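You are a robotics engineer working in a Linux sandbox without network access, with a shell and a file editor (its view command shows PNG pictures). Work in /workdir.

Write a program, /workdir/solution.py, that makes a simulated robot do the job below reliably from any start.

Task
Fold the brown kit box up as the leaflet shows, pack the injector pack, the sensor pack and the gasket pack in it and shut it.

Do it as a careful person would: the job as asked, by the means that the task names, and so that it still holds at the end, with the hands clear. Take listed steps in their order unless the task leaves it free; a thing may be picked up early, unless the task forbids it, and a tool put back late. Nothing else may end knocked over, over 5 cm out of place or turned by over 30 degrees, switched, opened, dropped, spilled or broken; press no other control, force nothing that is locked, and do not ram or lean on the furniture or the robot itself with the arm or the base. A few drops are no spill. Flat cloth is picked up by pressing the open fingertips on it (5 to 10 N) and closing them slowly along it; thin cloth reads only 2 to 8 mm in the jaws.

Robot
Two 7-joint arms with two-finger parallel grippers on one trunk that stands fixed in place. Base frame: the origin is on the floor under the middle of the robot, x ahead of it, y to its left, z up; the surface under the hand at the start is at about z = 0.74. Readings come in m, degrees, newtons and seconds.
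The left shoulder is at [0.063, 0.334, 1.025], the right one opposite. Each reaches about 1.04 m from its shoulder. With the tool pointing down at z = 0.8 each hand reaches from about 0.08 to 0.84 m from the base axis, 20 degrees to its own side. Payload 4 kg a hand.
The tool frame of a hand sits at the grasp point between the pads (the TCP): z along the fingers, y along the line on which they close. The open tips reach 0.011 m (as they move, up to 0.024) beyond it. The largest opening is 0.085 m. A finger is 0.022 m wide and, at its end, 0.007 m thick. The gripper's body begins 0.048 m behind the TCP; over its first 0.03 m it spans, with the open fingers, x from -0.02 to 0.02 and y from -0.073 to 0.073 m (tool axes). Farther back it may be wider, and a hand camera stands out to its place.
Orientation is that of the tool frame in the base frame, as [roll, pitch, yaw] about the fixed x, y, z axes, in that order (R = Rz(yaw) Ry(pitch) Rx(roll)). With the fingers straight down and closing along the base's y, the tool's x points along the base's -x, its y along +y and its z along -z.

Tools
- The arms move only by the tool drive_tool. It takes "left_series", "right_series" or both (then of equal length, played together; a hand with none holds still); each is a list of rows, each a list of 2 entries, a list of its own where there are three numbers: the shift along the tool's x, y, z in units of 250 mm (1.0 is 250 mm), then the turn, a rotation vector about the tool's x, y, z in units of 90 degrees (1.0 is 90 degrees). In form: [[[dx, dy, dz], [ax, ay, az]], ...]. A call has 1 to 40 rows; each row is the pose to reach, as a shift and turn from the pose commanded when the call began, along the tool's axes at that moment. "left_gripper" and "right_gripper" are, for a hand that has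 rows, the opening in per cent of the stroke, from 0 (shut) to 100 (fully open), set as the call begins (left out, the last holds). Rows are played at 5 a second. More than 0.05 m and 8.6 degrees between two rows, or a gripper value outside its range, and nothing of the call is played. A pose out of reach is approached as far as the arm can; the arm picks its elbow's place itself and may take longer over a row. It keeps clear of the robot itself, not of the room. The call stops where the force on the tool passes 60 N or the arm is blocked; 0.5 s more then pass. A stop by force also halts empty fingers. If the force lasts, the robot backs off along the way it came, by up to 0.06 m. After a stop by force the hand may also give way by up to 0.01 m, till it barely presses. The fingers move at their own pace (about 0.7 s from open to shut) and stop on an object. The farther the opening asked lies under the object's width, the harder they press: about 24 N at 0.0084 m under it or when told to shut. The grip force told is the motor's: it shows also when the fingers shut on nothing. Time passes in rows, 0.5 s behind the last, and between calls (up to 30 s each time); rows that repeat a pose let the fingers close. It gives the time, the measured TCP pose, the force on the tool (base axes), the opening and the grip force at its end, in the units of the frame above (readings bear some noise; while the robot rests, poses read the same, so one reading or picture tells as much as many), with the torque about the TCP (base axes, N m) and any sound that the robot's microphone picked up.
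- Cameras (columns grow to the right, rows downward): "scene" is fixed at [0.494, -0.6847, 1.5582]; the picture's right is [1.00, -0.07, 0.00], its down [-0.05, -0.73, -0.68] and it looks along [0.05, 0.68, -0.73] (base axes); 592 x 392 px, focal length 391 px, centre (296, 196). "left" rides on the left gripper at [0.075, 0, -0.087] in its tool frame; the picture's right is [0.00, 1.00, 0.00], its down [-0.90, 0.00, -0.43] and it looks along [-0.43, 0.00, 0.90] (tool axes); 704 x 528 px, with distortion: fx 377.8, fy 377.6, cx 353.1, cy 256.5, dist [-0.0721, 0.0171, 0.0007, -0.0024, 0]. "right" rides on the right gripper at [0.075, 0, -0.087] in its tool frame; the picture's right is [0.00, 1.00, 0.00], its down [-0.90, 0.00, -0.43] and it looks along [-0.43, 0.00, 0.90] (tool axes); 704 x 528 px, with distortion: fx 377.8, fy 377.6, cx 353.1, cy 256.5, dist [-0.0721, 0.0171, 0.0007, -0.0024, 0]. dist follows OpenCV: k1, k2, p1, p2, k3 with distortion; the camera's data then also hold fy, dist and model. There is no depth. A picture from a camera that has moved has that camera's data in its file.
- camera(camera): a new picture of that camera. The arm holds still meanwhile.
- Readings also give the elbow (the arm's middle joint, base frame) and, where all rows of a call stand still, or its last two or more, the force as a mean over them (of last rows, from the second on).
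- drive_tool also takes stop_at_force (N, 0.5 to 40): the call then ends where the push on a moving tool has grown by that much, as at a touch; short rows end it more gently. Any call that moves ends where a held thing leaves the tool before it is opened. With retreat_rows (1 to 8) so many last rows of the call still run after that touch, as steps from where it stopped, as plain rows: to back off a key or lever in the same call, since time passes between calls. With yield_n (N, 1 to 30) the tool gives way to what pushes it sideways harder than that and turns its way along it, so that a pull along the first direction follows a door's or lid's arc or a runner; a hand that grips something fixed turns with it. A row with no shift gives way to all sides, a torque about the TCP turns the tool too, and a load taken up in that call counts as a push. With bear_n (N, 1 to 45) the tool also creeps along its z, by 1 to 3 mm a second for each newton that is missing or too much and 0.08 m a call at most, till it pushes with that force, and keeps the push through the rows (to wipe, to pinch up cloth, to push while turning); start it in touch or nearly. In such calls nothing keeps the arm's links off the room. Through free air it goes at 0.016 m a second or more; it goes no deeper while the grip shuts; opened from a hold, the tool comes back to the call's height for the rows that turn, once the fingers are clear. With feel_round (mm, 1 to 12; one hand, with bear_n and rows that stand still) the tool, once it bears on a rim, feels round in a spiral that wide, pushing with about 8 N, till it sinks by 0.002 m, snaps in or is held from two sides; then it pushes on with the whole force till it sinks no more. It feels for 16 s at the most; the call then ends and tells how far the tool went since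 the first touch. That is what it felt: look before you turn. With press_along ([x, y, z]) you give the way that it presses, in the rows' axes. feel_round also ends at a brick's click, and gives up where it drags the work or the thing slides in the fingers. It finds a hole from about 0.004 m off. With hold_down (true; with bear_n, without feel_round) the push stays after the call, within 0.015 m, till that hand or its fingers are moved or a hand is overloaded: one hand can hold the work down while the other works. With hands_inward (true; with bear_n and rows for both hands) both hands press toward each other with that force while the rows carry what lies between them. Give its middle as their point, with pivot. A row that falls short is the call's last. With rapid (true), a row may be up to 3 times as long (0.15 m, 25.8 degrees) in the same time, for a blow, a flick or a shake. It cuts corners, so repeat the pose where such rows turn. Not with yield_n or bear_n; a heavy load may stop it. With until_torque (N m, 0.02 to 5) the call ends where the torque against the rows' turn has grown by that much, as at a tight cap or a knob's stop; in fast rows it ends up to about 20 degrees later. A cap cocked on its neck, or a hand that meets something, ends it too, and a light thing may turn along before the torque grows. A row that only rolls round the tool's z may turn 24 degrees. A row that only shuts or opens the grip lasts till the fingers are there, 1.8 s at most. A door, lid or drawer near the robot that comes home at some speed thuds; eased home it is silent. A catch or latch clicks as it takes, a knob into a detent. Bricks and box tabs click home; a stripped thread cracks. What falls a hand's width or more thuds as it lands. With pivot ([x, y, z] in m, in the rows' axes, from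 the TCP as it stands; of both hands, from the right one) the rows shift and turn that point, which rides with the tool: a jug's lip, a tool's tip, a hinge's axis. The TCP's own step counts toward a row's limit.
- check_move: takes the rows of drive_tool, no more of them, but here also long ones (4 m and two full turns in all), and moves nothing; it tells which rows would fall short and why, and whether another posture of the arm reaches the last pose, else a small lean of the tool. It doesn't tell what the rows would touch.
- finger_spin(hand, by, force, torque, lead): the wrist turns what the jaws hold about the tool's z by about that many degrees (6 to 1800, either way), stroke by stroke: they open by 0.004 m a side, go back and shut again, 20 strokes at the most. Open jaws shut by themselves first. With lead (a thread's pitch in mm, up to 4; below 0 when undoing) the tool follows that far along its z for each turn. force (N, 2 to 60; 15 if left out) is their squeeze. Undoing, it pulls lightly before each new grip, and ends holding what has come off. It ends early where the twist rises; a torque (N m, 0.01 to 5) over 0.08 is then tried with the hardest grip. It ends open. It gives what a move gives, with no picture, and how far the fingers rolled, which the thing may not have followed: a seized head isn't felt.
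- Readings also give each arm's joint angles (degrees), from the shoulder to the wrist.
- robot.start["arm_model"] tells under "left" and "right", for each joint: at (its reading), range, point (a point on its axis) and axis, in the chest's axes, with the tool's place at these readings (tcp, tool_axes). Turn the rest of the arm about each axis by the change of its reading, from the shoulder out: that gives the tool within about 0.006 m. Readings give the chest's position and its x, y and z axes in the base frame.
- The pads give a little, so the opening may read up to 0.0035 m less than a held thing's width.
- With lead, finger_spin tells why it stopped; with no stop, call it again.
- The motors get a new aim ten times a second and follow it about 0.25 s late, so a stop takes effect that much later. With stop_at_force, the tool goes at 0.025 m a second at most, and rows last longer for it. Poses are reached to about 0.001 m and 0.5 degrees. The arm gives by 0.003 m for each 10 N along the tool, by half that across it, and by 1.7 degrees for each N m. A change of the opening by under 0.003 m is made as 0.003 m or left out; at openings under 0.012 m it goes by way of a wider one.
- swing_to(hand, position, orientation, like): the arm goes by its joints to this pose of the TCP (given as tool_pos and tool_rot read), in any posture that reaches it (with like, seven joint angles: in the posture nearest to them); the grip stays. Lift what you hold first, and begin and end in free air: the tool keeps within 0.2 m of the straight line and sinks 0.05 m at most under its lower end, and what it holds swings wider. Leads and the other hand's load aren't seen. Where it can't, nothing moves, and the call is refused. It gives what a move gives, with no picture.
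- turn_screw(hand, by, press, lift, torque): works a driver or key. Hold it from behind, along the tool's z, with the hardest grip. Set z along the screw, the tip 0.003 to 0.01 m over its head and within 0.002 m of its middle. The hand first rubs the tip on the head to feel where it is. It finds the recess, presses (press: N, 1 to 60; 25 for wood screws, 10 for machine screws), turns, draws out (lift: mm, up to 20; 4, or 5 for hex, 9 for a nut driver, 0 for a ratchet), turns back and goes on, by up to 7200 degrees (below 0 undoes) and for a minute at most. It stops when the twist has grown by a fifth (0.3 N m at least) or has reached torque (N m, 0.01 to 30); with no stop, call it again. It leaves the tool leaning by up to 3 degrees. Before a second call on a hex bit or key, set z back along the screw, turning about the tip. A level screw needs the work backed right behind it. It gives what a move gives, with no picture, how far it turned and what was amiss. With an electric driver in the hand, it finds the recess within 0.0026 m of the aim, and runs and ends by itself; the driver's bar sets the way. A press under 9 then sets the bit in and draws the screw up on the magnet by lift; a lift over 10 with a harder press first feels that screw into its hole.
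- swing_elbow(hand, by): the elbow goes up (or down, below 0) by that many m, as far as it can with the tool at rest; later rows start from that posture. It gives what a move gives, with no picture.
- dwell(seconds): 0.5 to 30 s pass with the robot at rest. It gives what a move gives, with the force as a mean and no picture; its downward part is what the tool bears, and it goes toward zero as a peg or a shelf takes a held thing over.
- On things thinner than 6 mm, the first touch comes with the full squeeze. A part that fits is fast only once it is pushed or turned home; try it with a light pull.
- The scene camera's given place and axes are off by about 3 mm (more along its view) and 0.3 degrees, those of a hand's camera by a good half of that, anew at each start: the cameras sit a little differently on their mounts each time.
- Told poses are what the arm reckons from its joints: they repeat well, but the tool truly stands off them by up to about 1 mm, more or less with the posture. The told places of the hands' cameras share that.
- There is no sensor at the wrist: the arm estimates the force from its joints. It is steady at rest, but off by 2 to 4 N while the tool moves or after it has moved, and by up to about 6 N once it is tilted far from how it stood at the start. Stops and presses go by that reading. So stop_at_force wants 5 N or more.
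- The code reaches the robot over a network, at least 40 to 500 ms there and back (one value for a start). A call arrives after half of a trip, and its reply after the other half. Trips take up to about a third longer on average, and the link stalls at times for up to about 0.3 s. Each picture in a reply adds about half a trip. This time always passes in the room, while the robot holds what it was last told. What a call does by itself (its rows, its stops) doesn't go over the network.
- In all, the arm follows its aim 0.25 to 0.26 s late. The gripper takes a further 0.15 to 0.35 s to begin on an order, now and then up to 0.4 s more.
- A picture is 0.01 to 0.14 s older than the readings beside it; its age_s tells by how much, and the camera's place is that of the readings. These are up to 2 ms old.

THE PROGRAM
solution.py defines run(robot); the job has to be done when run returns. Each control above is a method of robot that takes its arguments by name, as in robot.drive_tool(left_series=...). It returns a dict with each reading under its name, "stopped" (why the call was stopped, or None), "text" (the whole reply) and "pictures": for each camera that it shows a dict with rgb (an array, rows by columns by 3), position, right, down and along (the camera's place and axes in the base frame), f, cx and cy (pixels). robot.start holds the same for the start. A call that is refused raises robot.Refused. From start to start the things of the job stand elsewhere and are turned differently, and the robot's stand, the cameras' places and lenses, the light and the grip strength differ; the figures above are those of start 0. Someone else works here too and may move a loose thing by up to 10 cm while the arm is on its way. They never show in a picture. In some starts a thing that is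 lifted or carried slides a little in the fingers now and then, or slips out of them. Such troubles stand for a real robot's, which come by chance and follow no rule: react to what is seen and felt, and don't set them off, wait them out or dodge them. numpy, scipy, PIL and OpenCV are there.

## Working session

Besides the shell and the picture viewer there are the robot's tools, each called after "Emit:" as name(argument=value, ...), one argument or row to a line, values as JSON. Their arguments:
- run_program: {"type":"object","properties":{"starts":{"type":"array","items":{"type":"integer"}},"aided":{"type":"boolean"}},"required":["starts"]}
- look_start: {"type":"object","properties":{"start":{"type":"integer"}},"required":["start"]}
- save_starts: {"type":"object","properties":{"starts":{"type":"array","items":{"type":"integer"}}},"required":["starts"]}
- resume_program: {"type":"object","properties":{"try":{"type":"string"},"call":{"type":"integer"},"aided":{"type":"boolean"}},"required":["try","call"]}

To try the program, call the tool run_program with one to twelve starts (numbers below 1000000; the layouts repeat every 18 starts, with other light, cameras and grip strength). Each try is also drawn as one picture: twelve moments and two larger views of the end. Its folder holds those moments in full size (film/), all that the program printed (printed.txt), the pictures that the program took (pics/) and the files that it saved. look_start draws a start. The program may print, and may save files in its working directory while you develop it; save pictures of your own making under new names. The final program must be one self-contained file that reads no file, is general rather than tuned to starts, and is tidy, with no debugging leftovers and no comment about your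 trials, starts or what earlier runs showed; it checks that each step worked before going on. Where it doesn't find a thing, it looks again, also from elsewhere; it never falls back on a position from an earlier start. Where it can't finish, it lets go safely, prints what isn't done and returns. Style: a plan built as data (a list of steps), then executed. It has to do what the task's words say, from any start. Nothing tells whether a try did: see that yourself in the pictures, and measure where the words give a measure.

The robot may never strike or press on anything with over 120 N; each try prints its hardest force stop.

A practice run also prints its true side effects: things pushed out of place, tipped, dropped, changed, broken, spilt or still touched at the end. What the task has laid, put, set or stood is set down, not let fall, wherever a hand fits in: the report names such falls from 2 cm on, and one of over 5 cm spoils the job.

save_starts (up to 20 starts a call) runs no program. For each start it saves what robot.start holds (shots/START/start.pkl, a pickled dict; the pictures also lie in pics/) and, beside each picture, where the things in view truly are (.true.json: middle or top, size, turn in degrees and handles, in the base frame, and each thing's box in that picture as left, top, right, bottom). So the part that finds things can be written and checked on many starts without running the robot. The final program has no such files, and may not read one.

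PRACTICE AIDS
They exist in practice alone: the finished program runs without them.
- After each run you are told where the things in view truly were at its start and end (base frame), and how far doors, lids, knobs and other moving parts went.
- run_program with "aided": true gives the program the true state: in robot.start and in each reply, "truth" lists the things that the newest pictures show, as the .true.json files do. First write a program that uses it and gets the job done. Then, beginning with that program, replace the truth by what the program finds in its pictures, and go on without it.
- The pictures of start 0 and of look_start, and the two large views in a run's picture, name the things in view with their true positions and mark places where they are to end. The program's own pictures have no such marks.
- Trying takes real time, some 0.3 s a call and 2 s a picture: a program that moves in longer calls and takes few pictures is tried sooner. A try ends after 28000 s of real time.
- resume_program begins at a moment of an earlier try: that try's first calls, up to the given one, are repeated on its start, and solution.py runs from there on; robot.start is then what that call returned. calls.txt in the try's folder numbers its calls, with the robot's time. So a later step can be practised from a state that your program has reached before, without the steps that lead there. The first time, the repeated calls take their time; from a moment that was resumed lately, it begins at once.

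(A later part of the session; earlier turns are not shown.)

```bash
cd /workdir; cat dev/steps.py
```

```text
# ---------------------------------------------------------------- the job

class Job:
    def __init__(self, robot):
        self.arms = Arms(robot)
        self.state = dict.fromkeys(PLACE + HINGES, 0.0)
        self.locked = {'wall top', 'inner wall'}
        self.edge = None
        self.views = []
        self.packs = {}
        self.extra = 0.0

    @property
    def box(self):
        return flat(*(self.state[k] for k in PLACE))

    @property
    def height(self):
        """How high a hand has to be to pass over the box."""
        return max(110.0, np.vstack(box_solids(panel_frames(self.state)))[:, 2].max() - TABLE + 55)

    def go(self, poses, then=None, gaps=None):
        """Takes the hands over the box to these poses, and on through those in then."""
        self.arms.move({h: self.arms.route(h, p, self.height) + (then or {}).get(h, []) for h, p in poses.items()}, gaps)

    def placed(self, frame):
        self.state.update(x=frame[0, 3], y=frame[1, 3], yaw=heading(frame))

    def in_box(self, frame):
        return (np.linalg.inv(self.box) @ frame)[:2, 3]

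    def packed(self, name):
        return name in self.packs and 'front wall' in self.locked and (abs(self.in_box(self.packs[name])) < (80, 64)).all()

    # ------------------------------------------------------------ looking

    def take_views(self, poses):
        self.go({h: within_reach(h, p) for h, p in poses.items()}, gaps=dict.fromkeys(poses, 85))
        self.views = [self.arms.view(h) for h in poses]

    def note_packs(self, names=PACKS):
        seen = {name: find_pack(self.views, self.edge, PACKS[name]) for name in names}
        self.packs.update({name: frame for name, frame in seen.items() if frame is not None})
        return [name for name, frame in seen.items() if frame is not None]

    def overviews(self):
        """Takes pictures of the whole table from one place after another."""
        for x, y, lean in ((500, 280, 25), (400, 200, 15), (580, 380, 30), (420, 430, 15)):
            self.take_views({h: hand_at(x, y * SIDE[h], TABLE + 430, -lean) for h in HANDS})
            yield

    def straighten(self, hands):
        """Swings these arms into their usual posture, high over the table."""
        arms = self.arms
        if hands:
            arms.move({h: [within_reach(h, arms.raised(h, 360))] for h in HANDS})
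        for hand in sorted(hands, key=lambda h: -SIDE[h] * arms.aim[h][1, 3]):
            arms.swing(hand, hand_at(500, 280 * SIDE[hand], TABLE + 430, -25))

    def survey(self):
        """Brings the arms into a good posture and finds the table's edge, the blank and the packs."""
        self.straighten(HANDS)
        found = False
        for _ in self.overviews():
            self.edge = self.edge or find_edge(self.views)
            if self.edge:
                self.note_packs()
                found = found or self.search()
                if found and len(self.packs) == len(PACKS):
                    return
        if not found:
            raise Failed('the blank was not found')

    def calibrate(self):
        """Finds how the cameras truly sit on the hands, from where the blank seems to lie as the hands turn."""
        frame, rows, seen = self.box, [], []
        for spin, vs in ((0, (125, -125)), (90, (135, -225))):
            self.take_views({h: frame @ hand_at(20, v, 280, spin=spin * SIDE[h]) for h, v in zip(HANDS, vs)})
            for hand, view in zip(HANDS, self.views):
                fit = find_box([view], self.edge, {**self.state, 'z': 0.0}, refined=['z'])
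                if fit is None:
                    raise Failed('the blank was not seen')
                rows.append(np.hstack([np.eye(3)[:, :2]] + [-view.axes.T * (h == hand) for h in HANDS]))
                seen += [fit['x'], fit['y'], fit['z']]
        found, misfit = np.linalg.lstsq(np.vstack(rows), seen, rcond=None)[:2]
        self.mark(f'{found} {misfit}')
        if misfit[0] > 20 or abs(found[2:]).max() > 10:
            raise Failed('the blank has moved')
        self.arms.mount = {h: self.arms.mount[h] + off for h, off in zip(HANDS, found[2:].reshape(2, 3))}
        self.look()

    def search(self):
        """Looks for the box wherever card shows in the newest pictures."""
        card = np.vstack([v.ground[v.card & v.clear & (abs(v.ground[..., 0] - self.edge - 250) < 250)] for v in self.views])
        if len(card) < 1000:
            return False
        x, y = np.median(card, axis=0)
        fits = [find_box(self.views, self.edge, {**self.state, 'x': x, 'y': y + 60, 'yaw': yaw}) for yaw in (-35, 0, 35)]
        fits = [fit for fit in fits if fit]
        if fits:
            self.state = max(fits, key=lambda fit: fit['fit'])
        return bool(fits)

    def look(self, creases=()):
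        """Finds the box again from above, and measures the named creases anew."""
        for attempt, (u, v) in enumerate(((20, 125), (-10, 160), (20, 125))):
            if attempt == 2 and not any(self.search() for _ in self.overviews()):
                break
            frame = flat(self.state['x'], self.state['y'], 0)
            poses = {h: frame @ hand_at(u, v * SIDE[h], 280) for h in HANDS}
            if self.state['lid'] > 80:   # a lid that is ajar shows only from low down
                poses['right'] = frame @ hand_at(u, -280, 170, side=-50)
            self.take_views(poses)
            self.straighten([h for h in HANDS if not self.arms.upright(h)])
            free = [name for name in HINGES if name not in self.locked]
            state = find_box(self.views, self.edge, self.state, [name for name in free if name in creases or attempt],
                             [name for name in free if abs(self.state[name]) > 4])
            if state:
                moved = apart(self.box, flat(*(state[k] for k in PLACE)))[0] > 45
                self.state = state
                if state['x'] - self.edge < 135:
                    self.edge = find_edge(self.views) or self.edge
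                self.note_packs()
                return self.look(creases) if moved else None
        raise Failed('the box was not found')

    # ------------------------------------------------------------ moving the box

    def edge_in_box(self, v):
        """Where the table's front edge crosses the box's frame, at v along it."""
        return (self.edge - self.box[0, 3] - self.box[0, 1] * v) / self.box[0, 0]

    def pin(self, spot, height):
        """The shut hand with its lowest edge this high over the flat card. spot: u, v, lean, side, spin."""
        pose = hand_at(*spot[:2], CARD + height, *spot[2:])
        return self.box @ shift(z=abs(pose[2, 0]) * PAD + abs(pose[2, 1]) * 6.5) @ pose

    def bring(self, inset, *ys):
        """Brings the box square to the table, with its middle inset from the edge. Packs in the way are set aside first."""
        y = np.interp(self.edge, (300, 450), ys)
        for _ in range(10):
            for name in PACKS:
                if name in self.packs and not self.packed(name) and self.in_the_way(*self.packs[name][:2, 3]):
                    self.set_aside(name)
                    self.look()
            goal = flat(self.edge + inset, y, 0)
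            off, turned = abs(goal - self.box)[:2, 3], abs(self.state['yaw'])
            if off[0] < max(5, inset / 15) and off[1] < 15 and turned < 2.2:
                return
            if 'front wall' in self.locked:
                self.carry(goal)
            elif inset < 110 and (off[0] > 110 or off[1] > 90 or turned > 8):
                self.slide(shift(135 - inset) @ goal)
            else:
                self.slide(goal)
            self.look()
        raise Failed('the box would not stay in its place')

    def slide(self, goal):
        """Drags the blank with the fingertips of both hands."""
        box, spots = self.box, {'left': 30, 'right': -230}
        distance, angle = apart(box, goal)
        shares = np.linspace(0, 1, int(max(distance / 15, angle / 2.5)) + 2)

        def finger(hand, share, z):
            way = ((goal - box) @ [10, spots[hand], 0, 1])[:3]
            far = np.linalg.norm(way) + 1e-6
            lead = share * way / far * min(4 + 0.09 * far, 16, far)   # the arms give and the fingers creep
            return shift(*lead) @ between(box, goal, share) @ hand_at(10, spots[hand], z, side=10 * SIDE[hand])

        self.go({h: finger(h, 0, 12) for h in HANDS}, gaps=dict.fromkeys(HANDS, 0))
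        path = [(0, 3), (0, 0.5)] + [(share, 0.5) for share in shares] + [(1, 0.5), (1, 4.5), (1, 20)]
        self.arms.move({h: [finger(h, *p) for p in path] for h in HANDS})
        self.placed(goal)

    def over_front(self, z):
        return self.box @ hand_at(0, 83.4, z)

    def take_front(self):
        """The left hand grips the double front wall."""
        self.go({'left': self.over_front(64)}, gaps={'left': 32})
        self.arms.move({'left': [self.over_front(32)]}, stop_at_force=GENTLE)
        self.arms.move({}, {'left': 0})
        if not 6 < self.arms.gap('left') < 13:
            raise Failed('the front wall was missed')

    def leave_front(self):
        self.arms.move({'left': [self.over_front(32)] * 4 + [self.over_front(100)]}, {'left': 32})

    def carry(self, goal):
        self.take_front()
        self.placed(goal)
        self.arms.move({'left': [self.over_front(32)]}, step=20)
        self.leave_front()

    # ------------------------------------------------------------ folding

    def fold(self, panel, hand, hinge, outward, length, angle, most, pin, lean=(22, 22), depth=(17, 11), side=0, spin=180,
             across=0, beyond=None, seesaw=False, press=9, firm=0, hold=3, links=(), back=None):
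        """Folds a panel over by angle, so that it springs back to where it belongs. One hand pins the blank; the other gets
        under the panel's rim, beyond the table's edge or while the blank is tipped over that edge, and follows its arc."""
        arms, other = self.arms, OTHER[hand]
        angle = min(angle + self.extra, most)
        if beyond:
            hinge = (self.edge_in_box(hinge[1] + sin(outward) * (length + sum(w for w, _ in links))) - beyond, hinge[1])
        frame = self.box @ shift(*hinge, CARD / 2) @ turn('z', outward)
        point = (-PAD * cos(spin), -9 * sin(spin))

        def finger(a, inward=0.0, base=np.eye(4), tilt=0.0):
            now, deep = np.interp(a, (45, angle), lean), np.interp(a, (60, 110), depth)
            left = a
            for width, limit in links:
                base, left = base @ turn('y', -min(left, limit)) @ shift(width), max(0.0, left - limit)
            rim = base @ turn('y', -left) @ np.array([length, 0, -CARD / 2, 1])
            slope = max(a + tilt, 90 - now)
            return frame @ hand_at(rim[0] - deep * cos(slope) - inward, across * np.interp(a, (25, 70), (0, 1)),
                                   rim[2] - deep * sin(slope), now, side, spin, point=point)

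        first = max(0.0, self.state[panel] - 20) if not links else 0.0
        if seesaw and first < 22:
            pivot = self.edge_in_box(pin[1])

            def tipped(t):
                return self.box @ shift(pivot) @ turn('y', -t) @ shift(-pivot)

            def astride(z, t=0.0):
                return tipped(t) @ hand_at(min(pivot + 30, -25), pin[1], z, side=30 * SIDE[other], spin=90 * SIDE[hand], gap=85)

            def kept_up(t):
                rise = (hinge[0] + length - pivot) * sin(10) - (hinge[0] - pivot) * sin(t)
                return np.degrees(np.arcsin(rise / length)) - t

            def under(t, inward):
                return finger(kept_up(t), inward, np.linalg.inv(frame) @ tipped(t) @ np.linalg.inv(self.box) @ frame, t)

            self.go({other: astride(18), hand: under(10, -22)},
                    {other: [astride(8), astride(2)] + [astride(-2, t) for t in (0, 3.3, 6.7, 10)]}, {other: 85, hand: 0})
            tilts = [10, *np.linspace(10, 0, 8)]
            arms.move({hand: [under(10, -8)] + [under(t, 2) for t in tilts], other: [astride(-4, t) for t in [10, *tilts]]})
            first, path = kept_up(0), []
        else:
            spot = (*pin, 0, 30 * SIDE[other], 90 * SIDE[other]) if seesaw else pin
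            self.go({other: self.pin(spot, 12), hand: finger(first, -25)},
                    {other: [self.pin(spot, z) for z in (2, -press / 2, -press)]}, dict.fromkeys(HANDS, 0))
            path = [finger(first, -8), finger(first)]
        self.mark('set')
        sweep = np.linspace(first, angle, int((angle - first) / 9) + 2)
        arms.move({hand: path + [finger(a, np.interp(a, (30, 70), (2.5, 0))) for a in sweep]})
        arms.firm({hand: finger(angle)}, firm)
        arms.wait(hold)
        self.mark('folded')
        way = [finger(a) for a in np.linspace(angle, back or 0.55 * angle - 15, 6)[1:]]
        way.append(shift(*frame[:3, :3] @ [12, 0, 25]) @ way[-1])
        arms.move({hand: way + [shift(z=50) @ way[-1]], other: [arms.aim[other]] * 7 + [shift(z=20) @ arms.aim[other], arms.raised(other, 110)]})
        self.state[panel] = 0.6 * (links[0][1] if links else angle) - 3
        if links:
            self.state.update({'wall top': 56.0, 'inner wall': 23.0})

    def turn_ears(self, left, right, angle=155):
        """Turns two diagonal ears in. Each hand grips one, so that they hold the box between them."""
        arms, ears = self.arms, {'left': left, 'right': right}
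        angle = min(angle + self.extra, 168)

        def grip(hand, a, up=34):
            far, front = (1 if ears[hand].startswith('far') else -1), SIDE[hand]
            side = self.state['far side' if far > 0 else 'near side']
            return (self.box @ shift(101.5 * far, 83.5 * front, CARD / 2) @ turn('y', (90 - side) * far) @ turn('z', a * far * front)
                    @ hand_at(0, 36 * front, up, spin=-90 * far * front))

        start = {h: self.state[ears[h]] for h in HANDS}
        self.go({h: grip(h, start[h], 60) for h in HANDS}, gaps=dict.fromkeys(HANDS, 36))
        arms.move({h: [grip(h, start[h])] for h in HANDS}, stop_at_force=GENTLE)
        arms.move({}, dict.fromkeys(HANDS, 0))
        self.mark('shut')
        if not all(1.5 < arms.gap(h) < 6 for h in HANDS):
            raise Failed('an ear was missed')
        arms.move({h: [grip(h, a) for a in np.linspace(start[h], angle, 24)] for h in HANDS})
        arms.wait(3)
        self.mark('folded')
        arms.move({h: [grip(h, a) for a in np.linspace(angle, 90, 10)] for h in HANDS})
        arms.move({h: [grip(h, 90)] * 3 + [grip(h, 90, 90)] for h in HANDS}, dict.fromkeys(HANDS, 22))
        self.state.update({left: 87.0, right: 87.0})

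    def roll_front(self):
        """Raises the front wall with one finger, rolls the inner wall over the ears with the other and presses its tabs home."""
        arms, front = self.arms, min(self.state['front wall'] - 3, 78)

        def astride(height, gap, off=0.0, lean=0.0, wall=90):
            """The hand over the front wall, with the outer fingertip at this height of the wall's outer face."""
            return (self.box @ shift(0, 86.5, CARD / 2) @ turn('x', wall - 90)
                    @ hand_at(0, CARD / 2 + off, height - CARD / 2, side=lean, gap=gap, point=(0, -gap / 2)))

        spot = (10, -45, 0, -25, -90)
        pin = [self.pin(spot, -7)]
        self.go({'right': self.pin(spot, 12), 'left': astride(80, 46, 7, 15, front)},
                {'right': [self.pin(spot, 2), self.pin(spot, -4)] + pin, 'left': [astride(44, 46, 7, 15, front)]}, {'left': 46, 'right': 0})
        self.mark('set')
        arms.move({'left': [astride(44, 46, np.interp(a, (front, front + 12), (7, -1)), 15, a) for a in np.linspace(front, 90, 8)]
                   + [astride(37, 46, 0, 12), astride(31, 46, 0, 8)]})
        self.mark('down')
        arms.move({'left': [astride(z, 32, 0, 6) for z in (31, 30, 26, 22)], 'right': pin}, {'left': 32})
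        arms.move({'left': [astride(z, 24, 0, 2) for z in (22, 21, 17, 14)], 'right': pin}, {'left': 24})
        self.mark('24')
        arms.move({'left': [astride(12, 22, 0, -2), astride(10, 22, 0, -4)], 'right': pin})
        arms.move({'left': [astride(10, 22, 0, -4)] * 3, 'right': pin}, {'left': 0})
        self.mark('shut')
        for lean in (6, -4) * 6:
            if arms.gap('left') < 10.5:
                break
            arms.move({'left': [astride(12, arms.gap('left'), 2, lean)] * 3, 'right': pin})
            self.mark('rock')
        arms.move({'left': [astride(12, 9)] * 2, 'right': pin})
        arms.wait(2)
        arms.move({'left': [astride(12, 9)] * 4 + [astride(70, 9)], 'right': pin * 6 + [shift(z=20) @ pin[0], arms.raised('right', 120)]}, {'left': 24})
        self.mark('open')
        top = [self.box @ hand_at(0, 83.4, z, spin=90) for z in (70, 54, 50, 46, 46, 42, 42, 42, 50, 60, 90)]
        self.go({'left': top[0]}, {'left': top[1:]}, {'left': 0})
        self.state.update({'front wall': 90.0, 'wall top': 90.0, 'inner wall': 90.0})

    def lock_front(self):
        """From here on the front wall, the sides and the front ears hold one another square."""
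        names = ['front wall', 'far side', 'near side', 'far front ear', 'near front ear']
        self.state.update(dict.fromkeys(names, 90.0))
        self.locked.update(names)

    def break_back(self, lever=93, angle=50):
        """Starts the back wall's crease from the side and close to it, so that the lid's crease stays stiff."""
        arms, spot = self.arms, (0, -35, 0, 30, 90)

        def finger(a, inward=0.0):
            return self.box @ hand_at(-96.5 + 17 * sin(25) + inward, -86.5 - lever * cos(a), lever * sin(a) - 17 * cos(25), -25, point=(PAD, 0))

        self.go({'left': self.pin(spot, 12), 'right': finger(0, -25)}, {'left': [self.pin(spot, z) for z in (2, -5, -10)]}, dict.fromkeys(HANDS, 0))
        arms.move({'right': [finger(0, -8), finger(0)] + [finger(a, 2.5) for a in np.linspace(0, angle, 8)]})
        self.mark('folded')
        arms.move({'right': [finger(a) for a in np.linspace(angle, 5, 4)] + [finger(5, -25), shift(z=100) @ finger(5, -25)],
                   'left': [arms.aim['left']] * 5 + [shift(z=20) @ arms.aim['left'], arms.raised('left', 130)]})
        self.state['back wall'] = 12.0

    def on_lid(self, back, lid, lever, off=0.0):
        """The right fingertips on the outside of the lid, this far from the lid's own crease."""
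        a = back + lid
        v = 86.5 + 53.2 * cos(back) + lever * cos(a) + (CARD / 2 + off) * sin(a)
        z = CARD / 2 + 53.2 * sin(back) + lever * sin(a) - (CARD / 2 + off) * cos(a)
        return self.box @ turn('z', -90) @ hand_at(v, 0, z, np.interp(a, (10, 30, 70, 90), (35, 45, 45, 35)), point=(-PAD, 0))

    def on_wall(self, sign, off, z, gap=0):
        """Fingertips against the outside of the front (1) or back (-1) wall."""
        return self.box @ turn('z', 90 * sign) @ hand_at(87.8 + off, 0, z, 30, gap=gap, point=(-PAD, 0))

    def on_corner(self, rise, flap, ahead=0.0, above=0.0):
        """The open left hand astride the tuck flap's crease, with the lid this many degrees above level: one
        fingertip on the lid, the other on the flap."""
        gap, lever = 40, 27
        out, down = lever * cos(flap) + CARD / 2 * sin(flap), lever * sin(flap) - CARD / 2 * cos(flap)
        lean = np.degrees(np.arcsin((down + CARD / 2) / gap))
        return (self.box @ shift(0, -86.5, 54.5) @ turn('x', rise)
                @ hand_at(0, 163.3 + out + ahead, above - down, side=lean, gap=gap, point=(0, -gap / 2)))

    def lift_back(self):
        """The right hand pushes the back wall upright by the lid. A lid that lies low is scooped up first."""
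        lid, back, bent = self.on_lid, self.state['back wall'], self.state['lid']
        if back + bent < 70:
            low = max(5.5, back - 14)
            start = lid(low, 0, 235)
            way = ([lid(low + a, 0, lever) for a, lever in ((0, 170), (3.5, 167), (6.5, 160))]
                   + [lid(a, 0, 148) for a in np.linspace(low + 10, 70, 8)] + [lid(70, 0, lever) for lever in (110, 70, 35)])
            back, bent = 70, 0
        else:
            start, way = lid(back, bent, 35, 45), []
        self.go({'right': start}, gaps={'right': 0})
        self.arms.move({'right': way + [lid(a, bent, 35) for a in np.linspace(back, 90, int((90 - back) / 7) + 2)]})
        self.mark('up')

    def raise_back(self):
        arms, lid = self.arms, self.on_lid
        self.take_front()
        self.lift_back()
        arms.firm({'right': lid(90, 0, 35)})
        self.mark('firm')
        arms.wait(2)
        arms.move({'right': [lid(a, 0, lever) for a, lever in ((75, 35), (60, 70), (50, 140), (20, 150), (15, 245))]})
        self.state['back wall'] = 32.0
        arms.move({'right': [arms.raised('right', self.height)]})
        self.leave_front()

    def shut(self, rise=27, tuck=106):
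        """Lowers the lid with the wings inside the box, bends the flap in behind the front wall and presses the lid home."""
        arms, lid, wall, corner = self.arms, self.on_lid, self.on_wall, self.on_corner
        rest = self.state['flap']
        self.go({'left': wall(1, 10, 40, 60)}, {'left': [wall(1, 0.5, 40, 60)]}, {'left': 60})
        self.lift_back()
        arms.move({'right': [lid(90, a, 35) for a in np.linspace(self.state['lid'], 90 - rise, 12)]})
        arms.firm({'right': lid(90, 90 - rise, 35)}, 1)
        self.mark('lid')
        arms.move({'left': [wall(1, 45, 40), shift(z=110) @ wall(1, 45, 40), corner(rise, rest, 25, 45), corner(rise, rest, 0, 20), corner(rise - 2, rest)]}, {'left': 40})
        self.mark('flap')
        arms.move({'right': [lid(90, 90 - rise, 35, 12), wall(-1, 30, 80), wall(-1, 30, 42), wall(-1, 2, 42)]})
        self.mark('back')
        shares = np.linspace(0, 1, 7)
        arms.move({'left': [corner(rise - 3, rest + t * (tuck - rest), -3 * t) for t in shares], 'right': [wall(-1, 2 - 6 * t, 42) for t in shares]})
        self.mark('push')
        arms.move({'left': [corner(a, tuck, -3) for a in np.linspace(rise - 3, 12.5, 6)]})
        self.mark('in')
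        arms.move({'left': [corner(12.5, tuck, ahead) for ahead in (3, 9, 15, 20)], 'right': [wall(-1, off, 42) for off in (-3, -2, -1, -0.5)]})
        self.mark('off')
        arms.move({'left': [corner(a, tuck, 20) for a in np.linspace(12.5, -0.4, 8)]})
        self.mark('down')
        arms.wait(3)
        arms.move({'left': [corner(0, tuck, 24, 4), corner(0, tuck, 40, 80)], 'right': [wall(-1, 10, 42), wall(-1, 20, 130)]})
        self.mark('left')
        self.state.update({'back wall': 88.0, 'lid': 92.0, 'flap': 87.0})
        arms.wait(5)
        self.mark('wait')

    # ------------------------------------------------------------ the packs

    def in_the_way(self, x, y):
        return x < self.edge + 335 and -345 < y < 410 or (abs(self.in_box(flat(x, y, 0)) - (0, -75)) < (205, 325)).all() and 'front wall' not in self.locked

    def hand_for(self, name):
        return 'left' if self.packs[name][1, 3] > self.state['y'] - 120 else 'right'

    def grasp_for(self, hand, name, most=35):
        """The grasp on a pack, with the hand leaning no more than the arm's reach asks for. Also that grasp in the pack's frame."""
        frame, (_, width, height) = self.packs[name], PACKS[name].size
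        if frame[:2, 0] @ (frame[:2, 3] - SHOULDER[:2] * [1, SIDE[hand]]) < 0:
            frame = frame @ turn('z', 180)
        leans = sorted(((lean, side) for lean in range(0, most + 1, 5) for side in range(-24, 25, 4)), key=lambda l: l[0] + 3 * abs(l[1]))
        for lean, side in leans:
            pose = frame @ hand_at(0, 0, max(7.0, height - 17) + PAD * sin(lean), -lean, side, gap=width)
            if REACH[0] < np.linalg.norm(arm_span(hand, shift(z=50) @ pose)) < REACH[1]:
                return pose, hand_at(0, 0, max(7.0, height - 17) + PAD * sin(lean), -lean, gap=width)
        raise Failed(f'the {name} is out of reach')

    def pick(self, name, lean=35):
        """Takes a pack after a close look at it. Returns the hand, and the tool's pose in the pack's frame."""
        arms, width = self.arms, PACKS[name].size[1]
        for attempt in range(4):
            if (attempt or name not in self.packs) and not any(self.note_packs([name]) for _ in self.overviews()):
                break
            hand = self.hand_for(name)
            aside = hand_at(self.edge + 150, 380 * SIDE[OTHER[hand]], TABLE + 280)
            hover = within_reach(hand, shift(z=100) @ self.grasp_for(hand, name)[0])
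            arms.move({hand: arms.route(hand, hover, 260), OTHER[hand]: arms.route(OTHER[hand], aside, 260)}, {hand: 85})
            self.views = [arms.view(hand)]
            if not self.note_packs([name]):
                continue
            pose, held = self.grasp_for(hand, name, lean)
            arms.move({hand: [shift(z=50) @ pose, shift(z=25) @ pose]}, {hand: min(85, width + 26)})
            arms.move({hand: [pose]}, stop_at_force=GENTLE)
            arms.move({hand: [pose] * 3}, {hand: width - 6})
            self.mark('held')
            if abs(arms.gap(hand) - width + 1) < 3:
                arms.move({hand: [shift(z=12) @ pose]}, holding=True)
                return hand, held
            arms.move({hand: [pose] * 3 + [shift(z=50) @ pose]}, {hand: 85})
        raise Failed(f'the {name} could not be taken')

    def put(self, hand, name, pose, room):
        """Lowers the held pack the last bit and lets it go."""
        arms, width = self.arms, PACKS[name].size[1]
        if arms.gap(hand) < width - 4:
            raise Failed(f'the {name} slipped out')
        arms.move({hand: [pose]}, holding=True, stop_at_force=GENTLE)
        self.mark('down')
        arms.move({hand: [pose] * 3 + [shift(z=10) @ pose, within_reach(hand, shift(z=80) @ pose)]}, {hand: width + room})

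    def set_aside(self, name):
        """Moves a pack to the nearest bare place that is out of the way and easy to reach."""
        arms, at = self.arms, self.packs[name][:2, 3]
        spots = [(x, y) for x in np.arange(self.edge + 85, 720, 25) for y in (*range(440, 620, 20), *range(-380, -560, -20))]
        spots = sorted((s for s in spots if not self.in_the_way(*s) and s[1] * at[1] > 0), key=lambda s: np.linalg.norm(s - at))
        spot = next((s for _ in self.overviews() for s in spots if any(view.bare(*s, 68) for view in self.views)), None)
        if spot is None:
            raise Failed(f'there is no room for the {name}')
        hand, held = self.pick(name)
        place = flat(*spot, 0)
        arms.move({hand: [shift(z=24) @ arms.aim[hand], shift(z=36) @ place @ held, shift(z=10) @ place @ held]}, step=30, holding=True)
        self.put(hand, name, place @ held, 20)
        self.packs[name] = place

    def pack(self, name):
        """Carries a pack low, round the lid, and sets it down in the box."""
        arms, (u, v) = self.arms, PACKS[name].spot
        if name in self.packs and self.grasp_for(self.hand_for(name), name)[1][2, 2] > -0.999:
            self.set_aside(name)
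        hand, held = self.pick(name, 0)
        pose = self.box @ shift(u, v, CARD) @ held
        lane = self.box @ (shift(u, 190) if hand == 'left' else shift(154, -30) @ turn('x', 20)) @ held
        corner = shift(y=arms.aim[hand][1, 3] - lane[1, 3]) @ lane
        way = [(24, arms.aim[hand]), (38, corner), (38, lane), (70, lane), (62, pose), (30, pose)]
        arms.move({hand: [shift(z=z) @ p for z, p in way]}, step=30, holding=True)
        self.put(hand, name, pose, 7)
        del self.packs[name]

    # ------------------------------------------------------------ running the plan

    def mark(self, tag):
        pass

    def let_go(self):
        """Frees both hands from whatever they touch and lifts them clear."""
        arms = self.arms
        for _ in range(3):
            try:
                arms.move({h: [arms.aim[h]] * 3 for h in HANDS}, {h: min(85, arms.gap(h) + 16) if arms.gap(h) > 1.5 else 0 for h in HANDS})
                arms.move({h: [within_reach(h, arms.aim[h] @ shift(z=-70))] for h in HANDS}, step=15)
                arms.move({h: [within_reach(h, arms.raised(h, 260))] for h in HANDS})
                return
            except Failed:
                pass

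    def lacking(self, step):
        """What is not yet as the step should leave it."""
        return [name for name, window in step.wanted.items()
                if not (self.packed(name) if name in PACKS else window[0] <= self.state[name] <= window[1])]

    def carry_out(self, step):
        self.extra, trouble = 0.0, None
        for _ in range(4):
            try:
                if trouble:
                    self.look(HINGES)
                if step.station:
                    self.bring(*step.station)
                step.action(self, **step.how)
                if step.wanted:
                    self.look([*step.wanted, *step.moves])
                lacking = self.lacking(step)
                if not lacking:
                    return
                short = [step.wanted[name][0] + 3 - self.state[name] for name in lacking if name in HINGES]
                self.extra += np.clip(max(short, default=0) / 0.6, 0, 12)
                trouble = None
                print(f'{step.title}: not yet right: {", ".join(lacking)}')
            except Failed as failure:
                trouble = failure
                print(f'{step.title}: {failure}')
                self.let_go()
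        raise Failed(step.title)
```

```bash
cd /workdir; cat dev/plan.py dev/dbg.py dev/mk.py dev/lg.sh dev/kin.py
```

```text
# ---------------------------------------------------------------- the plan

# station: where the box has to lie (its middle's distance from the table's edge, and its y at a near and at a far table). wanted: the range that each
# crease has to rest in afterwards, or a pack that has to lie in the box. moves: other creases that the step disturbs.
Step = namedtuple('Step', 'title action station wanted how moves', defaults=(None, {}, {}, ()))
FAR_STATION, NEAR_STATION, END_STATION = (48, 120, 120), (120, 150, 70), (55, 70, 70)
BACK_STATION, PACK_STATION = (55, 110, 70), (130, 70, 40)
GENTLE = 12

PLAN = [
    Step('find the things', Job.survey),
    Step('look at the blank', Job.look),
    Step('true the cameras', Job.calibrate),
    Step('fold the far side up', Job.fold, FAR_STATION, {'far side': (82, 97)},
         dict(panel='far side', hand='left', hinge=(101.5, 35), outward=0, length=53, angle=149, most=154, pin=(0, -45),
              side=30, spin=0, seesaw=True, firm=3, hold=5), ('far front ear', 'far back ear')),
    Step('crease the far wing', Job.fold, FAR_STATION, {'far wing': (87, 108)},
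         dict(panel='far wing', hand='right', hinge=(96.5, -245), outward=0, length=45.8, angle=166, most=174, pin=(0, -180),
              lean=(22, 8), depth=(17, 8), side=-30, spin=0, seesaw=True)),
    Step('fold the near side up', Job.fold, NEAR_STATION, {'near side': (82, 97)},
         dict(panel='near side', hand='right', hinge=(-101.5, -30), outward=180, length=53, angle=151, most=156,
              pin=(-20, 45, 10, 30), side=20, press=11, firm=3, hold=5), ('near front ear', 'near back ear')),
    Step('crease the near wing', Job.fold, NEAR_STATION, {'near wing': (87, 108)},
         dict(panel='near wing', hand='right', hinge=(-96.5, -225), outward=180, length=45.8, angle=170, most=176,
              pin=(10, -175, 10, 30), lean=(22, 8), depth=(17, 8))),
    Step('turn two ears in', Job.turn_ears, NEAR_STATION, {'near front ear': (76, 100), 'far back ear': (76, 104)},
         dict(left='near front ear', right='far back ear')),
    Step('turn the other ears in', Job.turn_ears, NEAR_STATION, {'far front ear': (76, 100), 'near back ear': (76, 104)},
         dict(left='far front ear', right='near back ear')),
    Step('crease the tuck flap', Job.fold, END_STATION, {'flap': (44, 78)},
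         dict(panel='flap', hand='right', hinge=(0, -303), outward=-90, length=47, angle=108, most=135, pin=(10, -185, 0, 30, 90),
              lean=(40, 25), depth=(14, 11), spin=90, across=60, beyond=19)),
    Step('fold the front wall up', Job.fold, END_STATION, {'front wall': (36, 80)},
         dict(panel='front wall', hand='left', hinge=(0, 86.5), outward=90, length=51.7, angle=225, most=225,
              pin=(10, -20, 0, -30, -90), lean=(40, 0), depth=(14, 14), spin=-90, across=-50, beyond=22,
              links=((53.1, 90), (6.2, 97)), back=150)),
    Step('roll the inner wall in', Job.roll_front, None, {'front wall': (84, 96)}),
    Step('take the front as locked', Job.lock_front),
    Step('start the back wall', Job.break_back, BACK_STATION, {'back wall': (0, 60)}),
    Step('fold the back wall up', Job.raise_back, PACK_STATION, {'back wall': (10, 92)}),
    *[Step(f'pack the {name}', Job.pack, PACK_STATION, {name: None}, dict(name=name)) for name in PACKS],
    Step('shut the lid', Job.shut, PACK_STATION, {'back wall': (82, 96), 'lid': (86, 100)}),
]


def run(robot):
    job = Job(robot)
    for number, step in enumerate(PLAN):
        try:
            job.carry_out(step)
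        except (Failed, robot.Refused) as failure:
            job.let_go()
            print(f'Stopped ({failure}). Not done:', '; '.join(s.title for s in PLAN[number:]))
            return
    print('The box is folded, packed and shut.')


# ======== development only ========
import pickle, time as _time, traceback, builtins
np.set_printoptions(precision=1, suppress=True, linewidth=220)
_LOG = open('log.txt', 'w', buffering=1)
_JL = open('joints.txt', 'w', buffering=1)
_S = dict(T={}, vis={}, shots=[], calls=0, job=None)
def log(*a): builtins.print(*a, file=_LOG)
def print(*a): builtins.print(*a); log('>>', *a)
def _nm(t): return t['name'].replace('brown kit box', '').strip().replace('left', 'far').replace('right', 'near').replace('lid wing', 'wing').replace('lid flap', 'flap')
def _short(k): return {'far wing': 'FWG', 'near wing': 'NWG'}.get(k) or ''.join(w[0] for w in k.split()).upper()
def _take(r):
    _S['vis'] = {_nm(t): t for t in r.get('truth', [])}; _S['T'].update(_S['vis'])
def _true_box():
    t = _S['T'].get('')
    if not t: return None
    c = np.array(t['centre']) * 1000
    return flat(c[0], c[1], t['yaw'] % 360 - 180)
class _Robot:
    def __init__(s, r): s.r = r; s.start = r.start; s.Refused = r.Refused; _take(r.start)
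    def __getattr__(s, name):
        def call(**kw):
            _S['calls'] += 1
            try: r = getattr(s.r, name)(**kw)
            except s.r.Refused as e:
                log(f'  !! refused {name}: {e}'); raise
            _take(r)
            if name == 'camera':
                p = r['pictures'][kw['camera']]
                j = _S['job']
                _S['shots'].append(dict(p, rgb=None, call=_S['calls'], truth=r.get('truth'), hand=kw['camera'], state=dict(j.state), edge=j.edge, locked=set(j.locked)))
                _S['shots'][-1]['rgb'] = cv2.imencode('.png', p['rgb'][:, :, ::-1])[1]
                with open('shots.pkl', 'ab') as f: pickle.dump(_S['shots'][-1], f)
                _S['shots'][-1]['rgb'] = None
            else:
                builtins.print(_S['calls'], name[:5], *[np.round(r[h + '_joint angles']).astype(int) for h in HANDS], file=_JL)
                for l in r['text'].split('\n'):
                    if l.strip() and not any(k in l for k in ('mean force', 'time:', '_tool_', '_wrist_', '_moment', '_finger_', '_joint a', '_elbow', 'chest', 'stops so far', 'joints allow')): log(f'  ! #{_S["calls"]}', l[:260])
            return r
        return call
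def _mark(s, tag):
    n = s.arms.now; b = _true_box(); B = s.box[:3, :3].T if 'x' in s.state else np.eye(3)
    where = f'box {(np.linalg.inv(s.box) @ b)[:2, 3]} {heading(b) - heading(s.box):.1f} tilt {_S["T"][""]["tilt"]}' if b is not None and 'x' in s.state else ''
    log(f'  {tag:6s} #{_S["calls"]} t={n["time"]:.0f}', ' '.join(f'{_short(k)}={t["now"]:.0f}' for k, t in sorted(_S['vis'].items()) if abs(t.get('now', 0)) > 1), where,
        *[f'{h[0]}{np.round(B @ n[h + "_wrist_force"]).astype(int)}g{s.arms.gap(h):.1f}' for h in HANDS])
Job.mark = _mark
def _wrap(name, after):
    old = getattr(Job, name)
    def new(s, *a, **k):
        r = old(s, *a, **k); after(s, r, *a, **k); return r
    setattr(Job, name, new)
_find_box = find_box
def find_box(views, edge, state, scanned=(), refined=()):
    t0 = _time.process_time(); r = _find_box(views, edge, state, scanned, refined); T = _S['T']; b = _true_box()
    V = {}
    for sh in _S['shots'][-len(views):]: V.update({_nm(t): t for t in sh['truth'] or []})
    if r is None: log(f'  fit    #{_S["calls"]} NONE', 'true', None if b is None else (b[:2, 3], heading(b)))
    else: log(f'  fit    #{_S["calls"]} t={_S["job"].arms.now["time"]:.0f} {r["fit"]:.2f} at ({r["x"] - edge:.0f},{r["y"]:.0f},{r["yaw"]:.1f})', '' if b is None else f'err ({r["x"] - b[0, 3]:.1f},{r["y"] - b[1, 3]:.1f},{r["yaw"] - heading(b):.1f})',
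        ' '.join(f'{_short(k)}={r[k]:.0f}' + (f'/{V[k]["now"]:.0f}' if k in V else '') for k in HINGES if abs(r[k]) > 3 or abs(V.get(k, {}).get('now', 0)) > 3), f'[{_time.process_time() - t0:.1f}s]')
    return r
def _packs(s, r, names=PACKS):
    out = []
    for n in r:
        f = s.packs[n]; t = _S['T'].get(n)
        e = np.r_[f[:2, 3] - np.array(t["centre"][:2]) * 1000, (heading(f) - t["yaw"] + 90) % 180 - 90] if t else np.zeros(3)
        if abs(e).max() > 3 or len(names) == 1: out.append(f'{n[:3]} {f[:2, 3]} e{e}')
    if out: log('  packs ', ' | '.join(out))
_wrap('note_packs', _packs)
_carry_out = Job.carry_out
def _co(s, step):
    builtins.print('==', step.title, file=_JL); log(f'== {step.title} #{_S["calls"]} t={s.arms.now["time"]:.0f} edge={s.edge}'); _S['job'] = s
    pickle.dump(dict(state=s.state, locked=s.locked, edge=s.edge, packs=s.packs), open(f'at_{_S["calls"]}_{PLAN.index(step)}.pkl', 'wb')) if 0 else None
    log('   STATE', repr(dict(mount={h: [round(float(v), 1) for v in m] for h, m in s.arms.mount.items()}, state={k: round(float(v), 1) for k, v in s.state.items()}, locked=sorted(s.locked), edge=s.edge and float(s.edge), packs={k: [round(float(v), 1) for v in (*f[:2, 3], heading(f))] for k, f in s.packs.items()})))
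    _carry_out(s, step)
Job.carry_out = _co
_run = run
RESUME = None
def run(robot):
    global PLAN
    if RESUME:
        first, saved, call = RESUME
        _S['calls'] = call
        init = Job.__init__
        def again(s, r):
            init(s, r); s.arms.mount = {h: np.array(m) for h, m in saved.get('mount', s.arms.mount).items()}; s.state = saved['state']; s.locked = set(saved['locked']); s.edge = saved['edge']; s.packs = {k: flat(*v) for k, v in saved['packs'].items()}
        Job.__init__ = again
        PLAN = PLAN[[s.title for s in PLAN].index(first):]
    if LAST: PLAN = PLAN[:[s.title for s in PLAN].index(LAST) + 1]
    try: _run(_Robot(robot))
    except Exception:
        log(traceback.format_exc()); raise
LAST = None
"""mk.py [last=TITLE] [resume=RUN:TITLE]  builds solution.py with the logging harness; mk.py final builds it without."""
import sys,re,glob
src=''.join(open(f'/workdir/dev/{n}.py').read() for n in ('base','vision','steps','plan'))
a=dict(x.split('=',1) for x in sys.argv[1:] if '=' in x)
if 'final' in sys.argv:
    src=re.sub(r'\n *def (mark|note)\(self(, tag)?\):\n *pass\n','',src)
    src=re.sub(r'^ *self\.(mark\(.*\)|note\(\))\n','',src,flags=re.M)
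else:
    src+=open('/workdir/dev/dbg.py').read()
    if 'last' in a: src+=f'LAST = {a["last"]!r}\n'
    if 'resume' in a:
        run,title=a['resume'].split(':'); d=glob.glob(f'/workdir/runs/{run}*')[0]
        L=open(d+'/log.txt').read().split('\n'); i=[k for k,l in enumerate(L) if l.startswith('== '+title)][0]
        full=re.match(r'== (.*) #(\d+)',L[i]); call=int(full.group(2))
        C={int(l.split()[0]):l.split()[-1] for l in open(d+'/calls.txt') if l.strip()}
        while C[call]=='camera': call-=1
        src+=f'RESUME = ({full.group(1)!r}, {L[i+1].split("STATE ")[1]}, {call})\n'
        print('resume',d.split('/')[-1],'call',call)
compile(src,'solution.py','exec')
open('/workdir/solution.py','w').write(src)
print(len(src.split('\n')),'lines')
#!/bin/bash
# lg.sh RUN [from-title]
f=$(ls -d /workdir/runs/$1*/log.txt | head -1)
grep -v "STATE" $f | sed -n "/^== ${2:-}/,\$p" | sed -E 's/\[[0-9.]+s\]//; s/ tilt 0//; s/(FFE|NFE|FW|WT|IW|FS|NS)=(90|89|88|91|92|87)(\/(8[7-9]|9[0-2]))? //g; s/  +/ /g; s/stopped in row ([0-9]+) \((l|r)[a-z]* hand\): the held thing left.*/held-left \2\1/' | cut -c1-210
import numpy as np, pickle
from scipy.spatial.transform import Rotation as Rot
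def rodr(a,t):
    K=np.array([[0,-a[2],a[1]],[a[2],0,-a[0]],[-a[1],a[0],0]]); return np.eye(3)+np.sin(t)*K+(1-np.cos(t))*K@K
class Arm:
    def __init__(s,start,h):
        m=start['arm_model'][h]; c=np.array(start['chest position'])
        s.q0=np.array(m['at']); s.rng=np.array(m['range']); s.pt=(np.array(m['point'])+c)*1000
        s.ax=np.array(m['axis']); s.ax/=np.linalg.norm(s.ax,axis=1)[:,None]
        s.tcp=(np.array(m['tcp'])+c)*1000; s.R0=Rot.from_matrix(np.array(m['tool_axes']).T).as_matrix(); s.side=1 if h=='left' else -1
    def fk(s,q):
        R=np.eye(3); t=np.zeros(3); P=[];A=[]
        for i in range(7):
            P.append(R@s.pt[i]+t); A.append(R@s.ax[i])
            Ri=rodr(s.ax[i],np.radians(q[i]-s.q0[i])); t=t+R@(s.pt[i]-Ri@s.pt[i]); R=R@Ri
        return R@s.tcp+t,R@s.R0,np.array(P),np.array(A)
    def ik(s,p,R,q,it=60,null=0.3):
        q=np.array(q,float); mid=s.rng.mean(1); half=(s.rng[:,1]-s.rng[:,0])/2
        for k in range(it):
            p1,R1,P,A=s.fk(q)
            e=np.r_[(p-p1)/300,Rot.from_matrix(R@R1.T).as_rotvec()]
            if np.abs(e).max()<3e-4 and k>0: break
            J=np.vstack([np.cross(A,p1-P).T/300,A.T])
            Ji=J.T@np.linalg.inv(J@J.T+1e-4*np.eye(6))
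            x=(q-mid)/half; g=-x**7*null
            ez=np.cross(A[:3],P[3]-P[:3])@np.array([0,0.3*s.side,1])/400
            g[:3]+=0.1*ez*null
            dq=Ji@e+((np.eye(7)-Ji@J)@g if k<it//2 else 0)
            dq*=min(1,0.3/np.abs(dq).max())
            q=np.clip(q+np.degrees(dq),s.rng[:,0],s.rng[:,1])
        return q,np.linalg.norm(e[:3])*300,np.degrees(np.linalg.norm(e[3:]))
```

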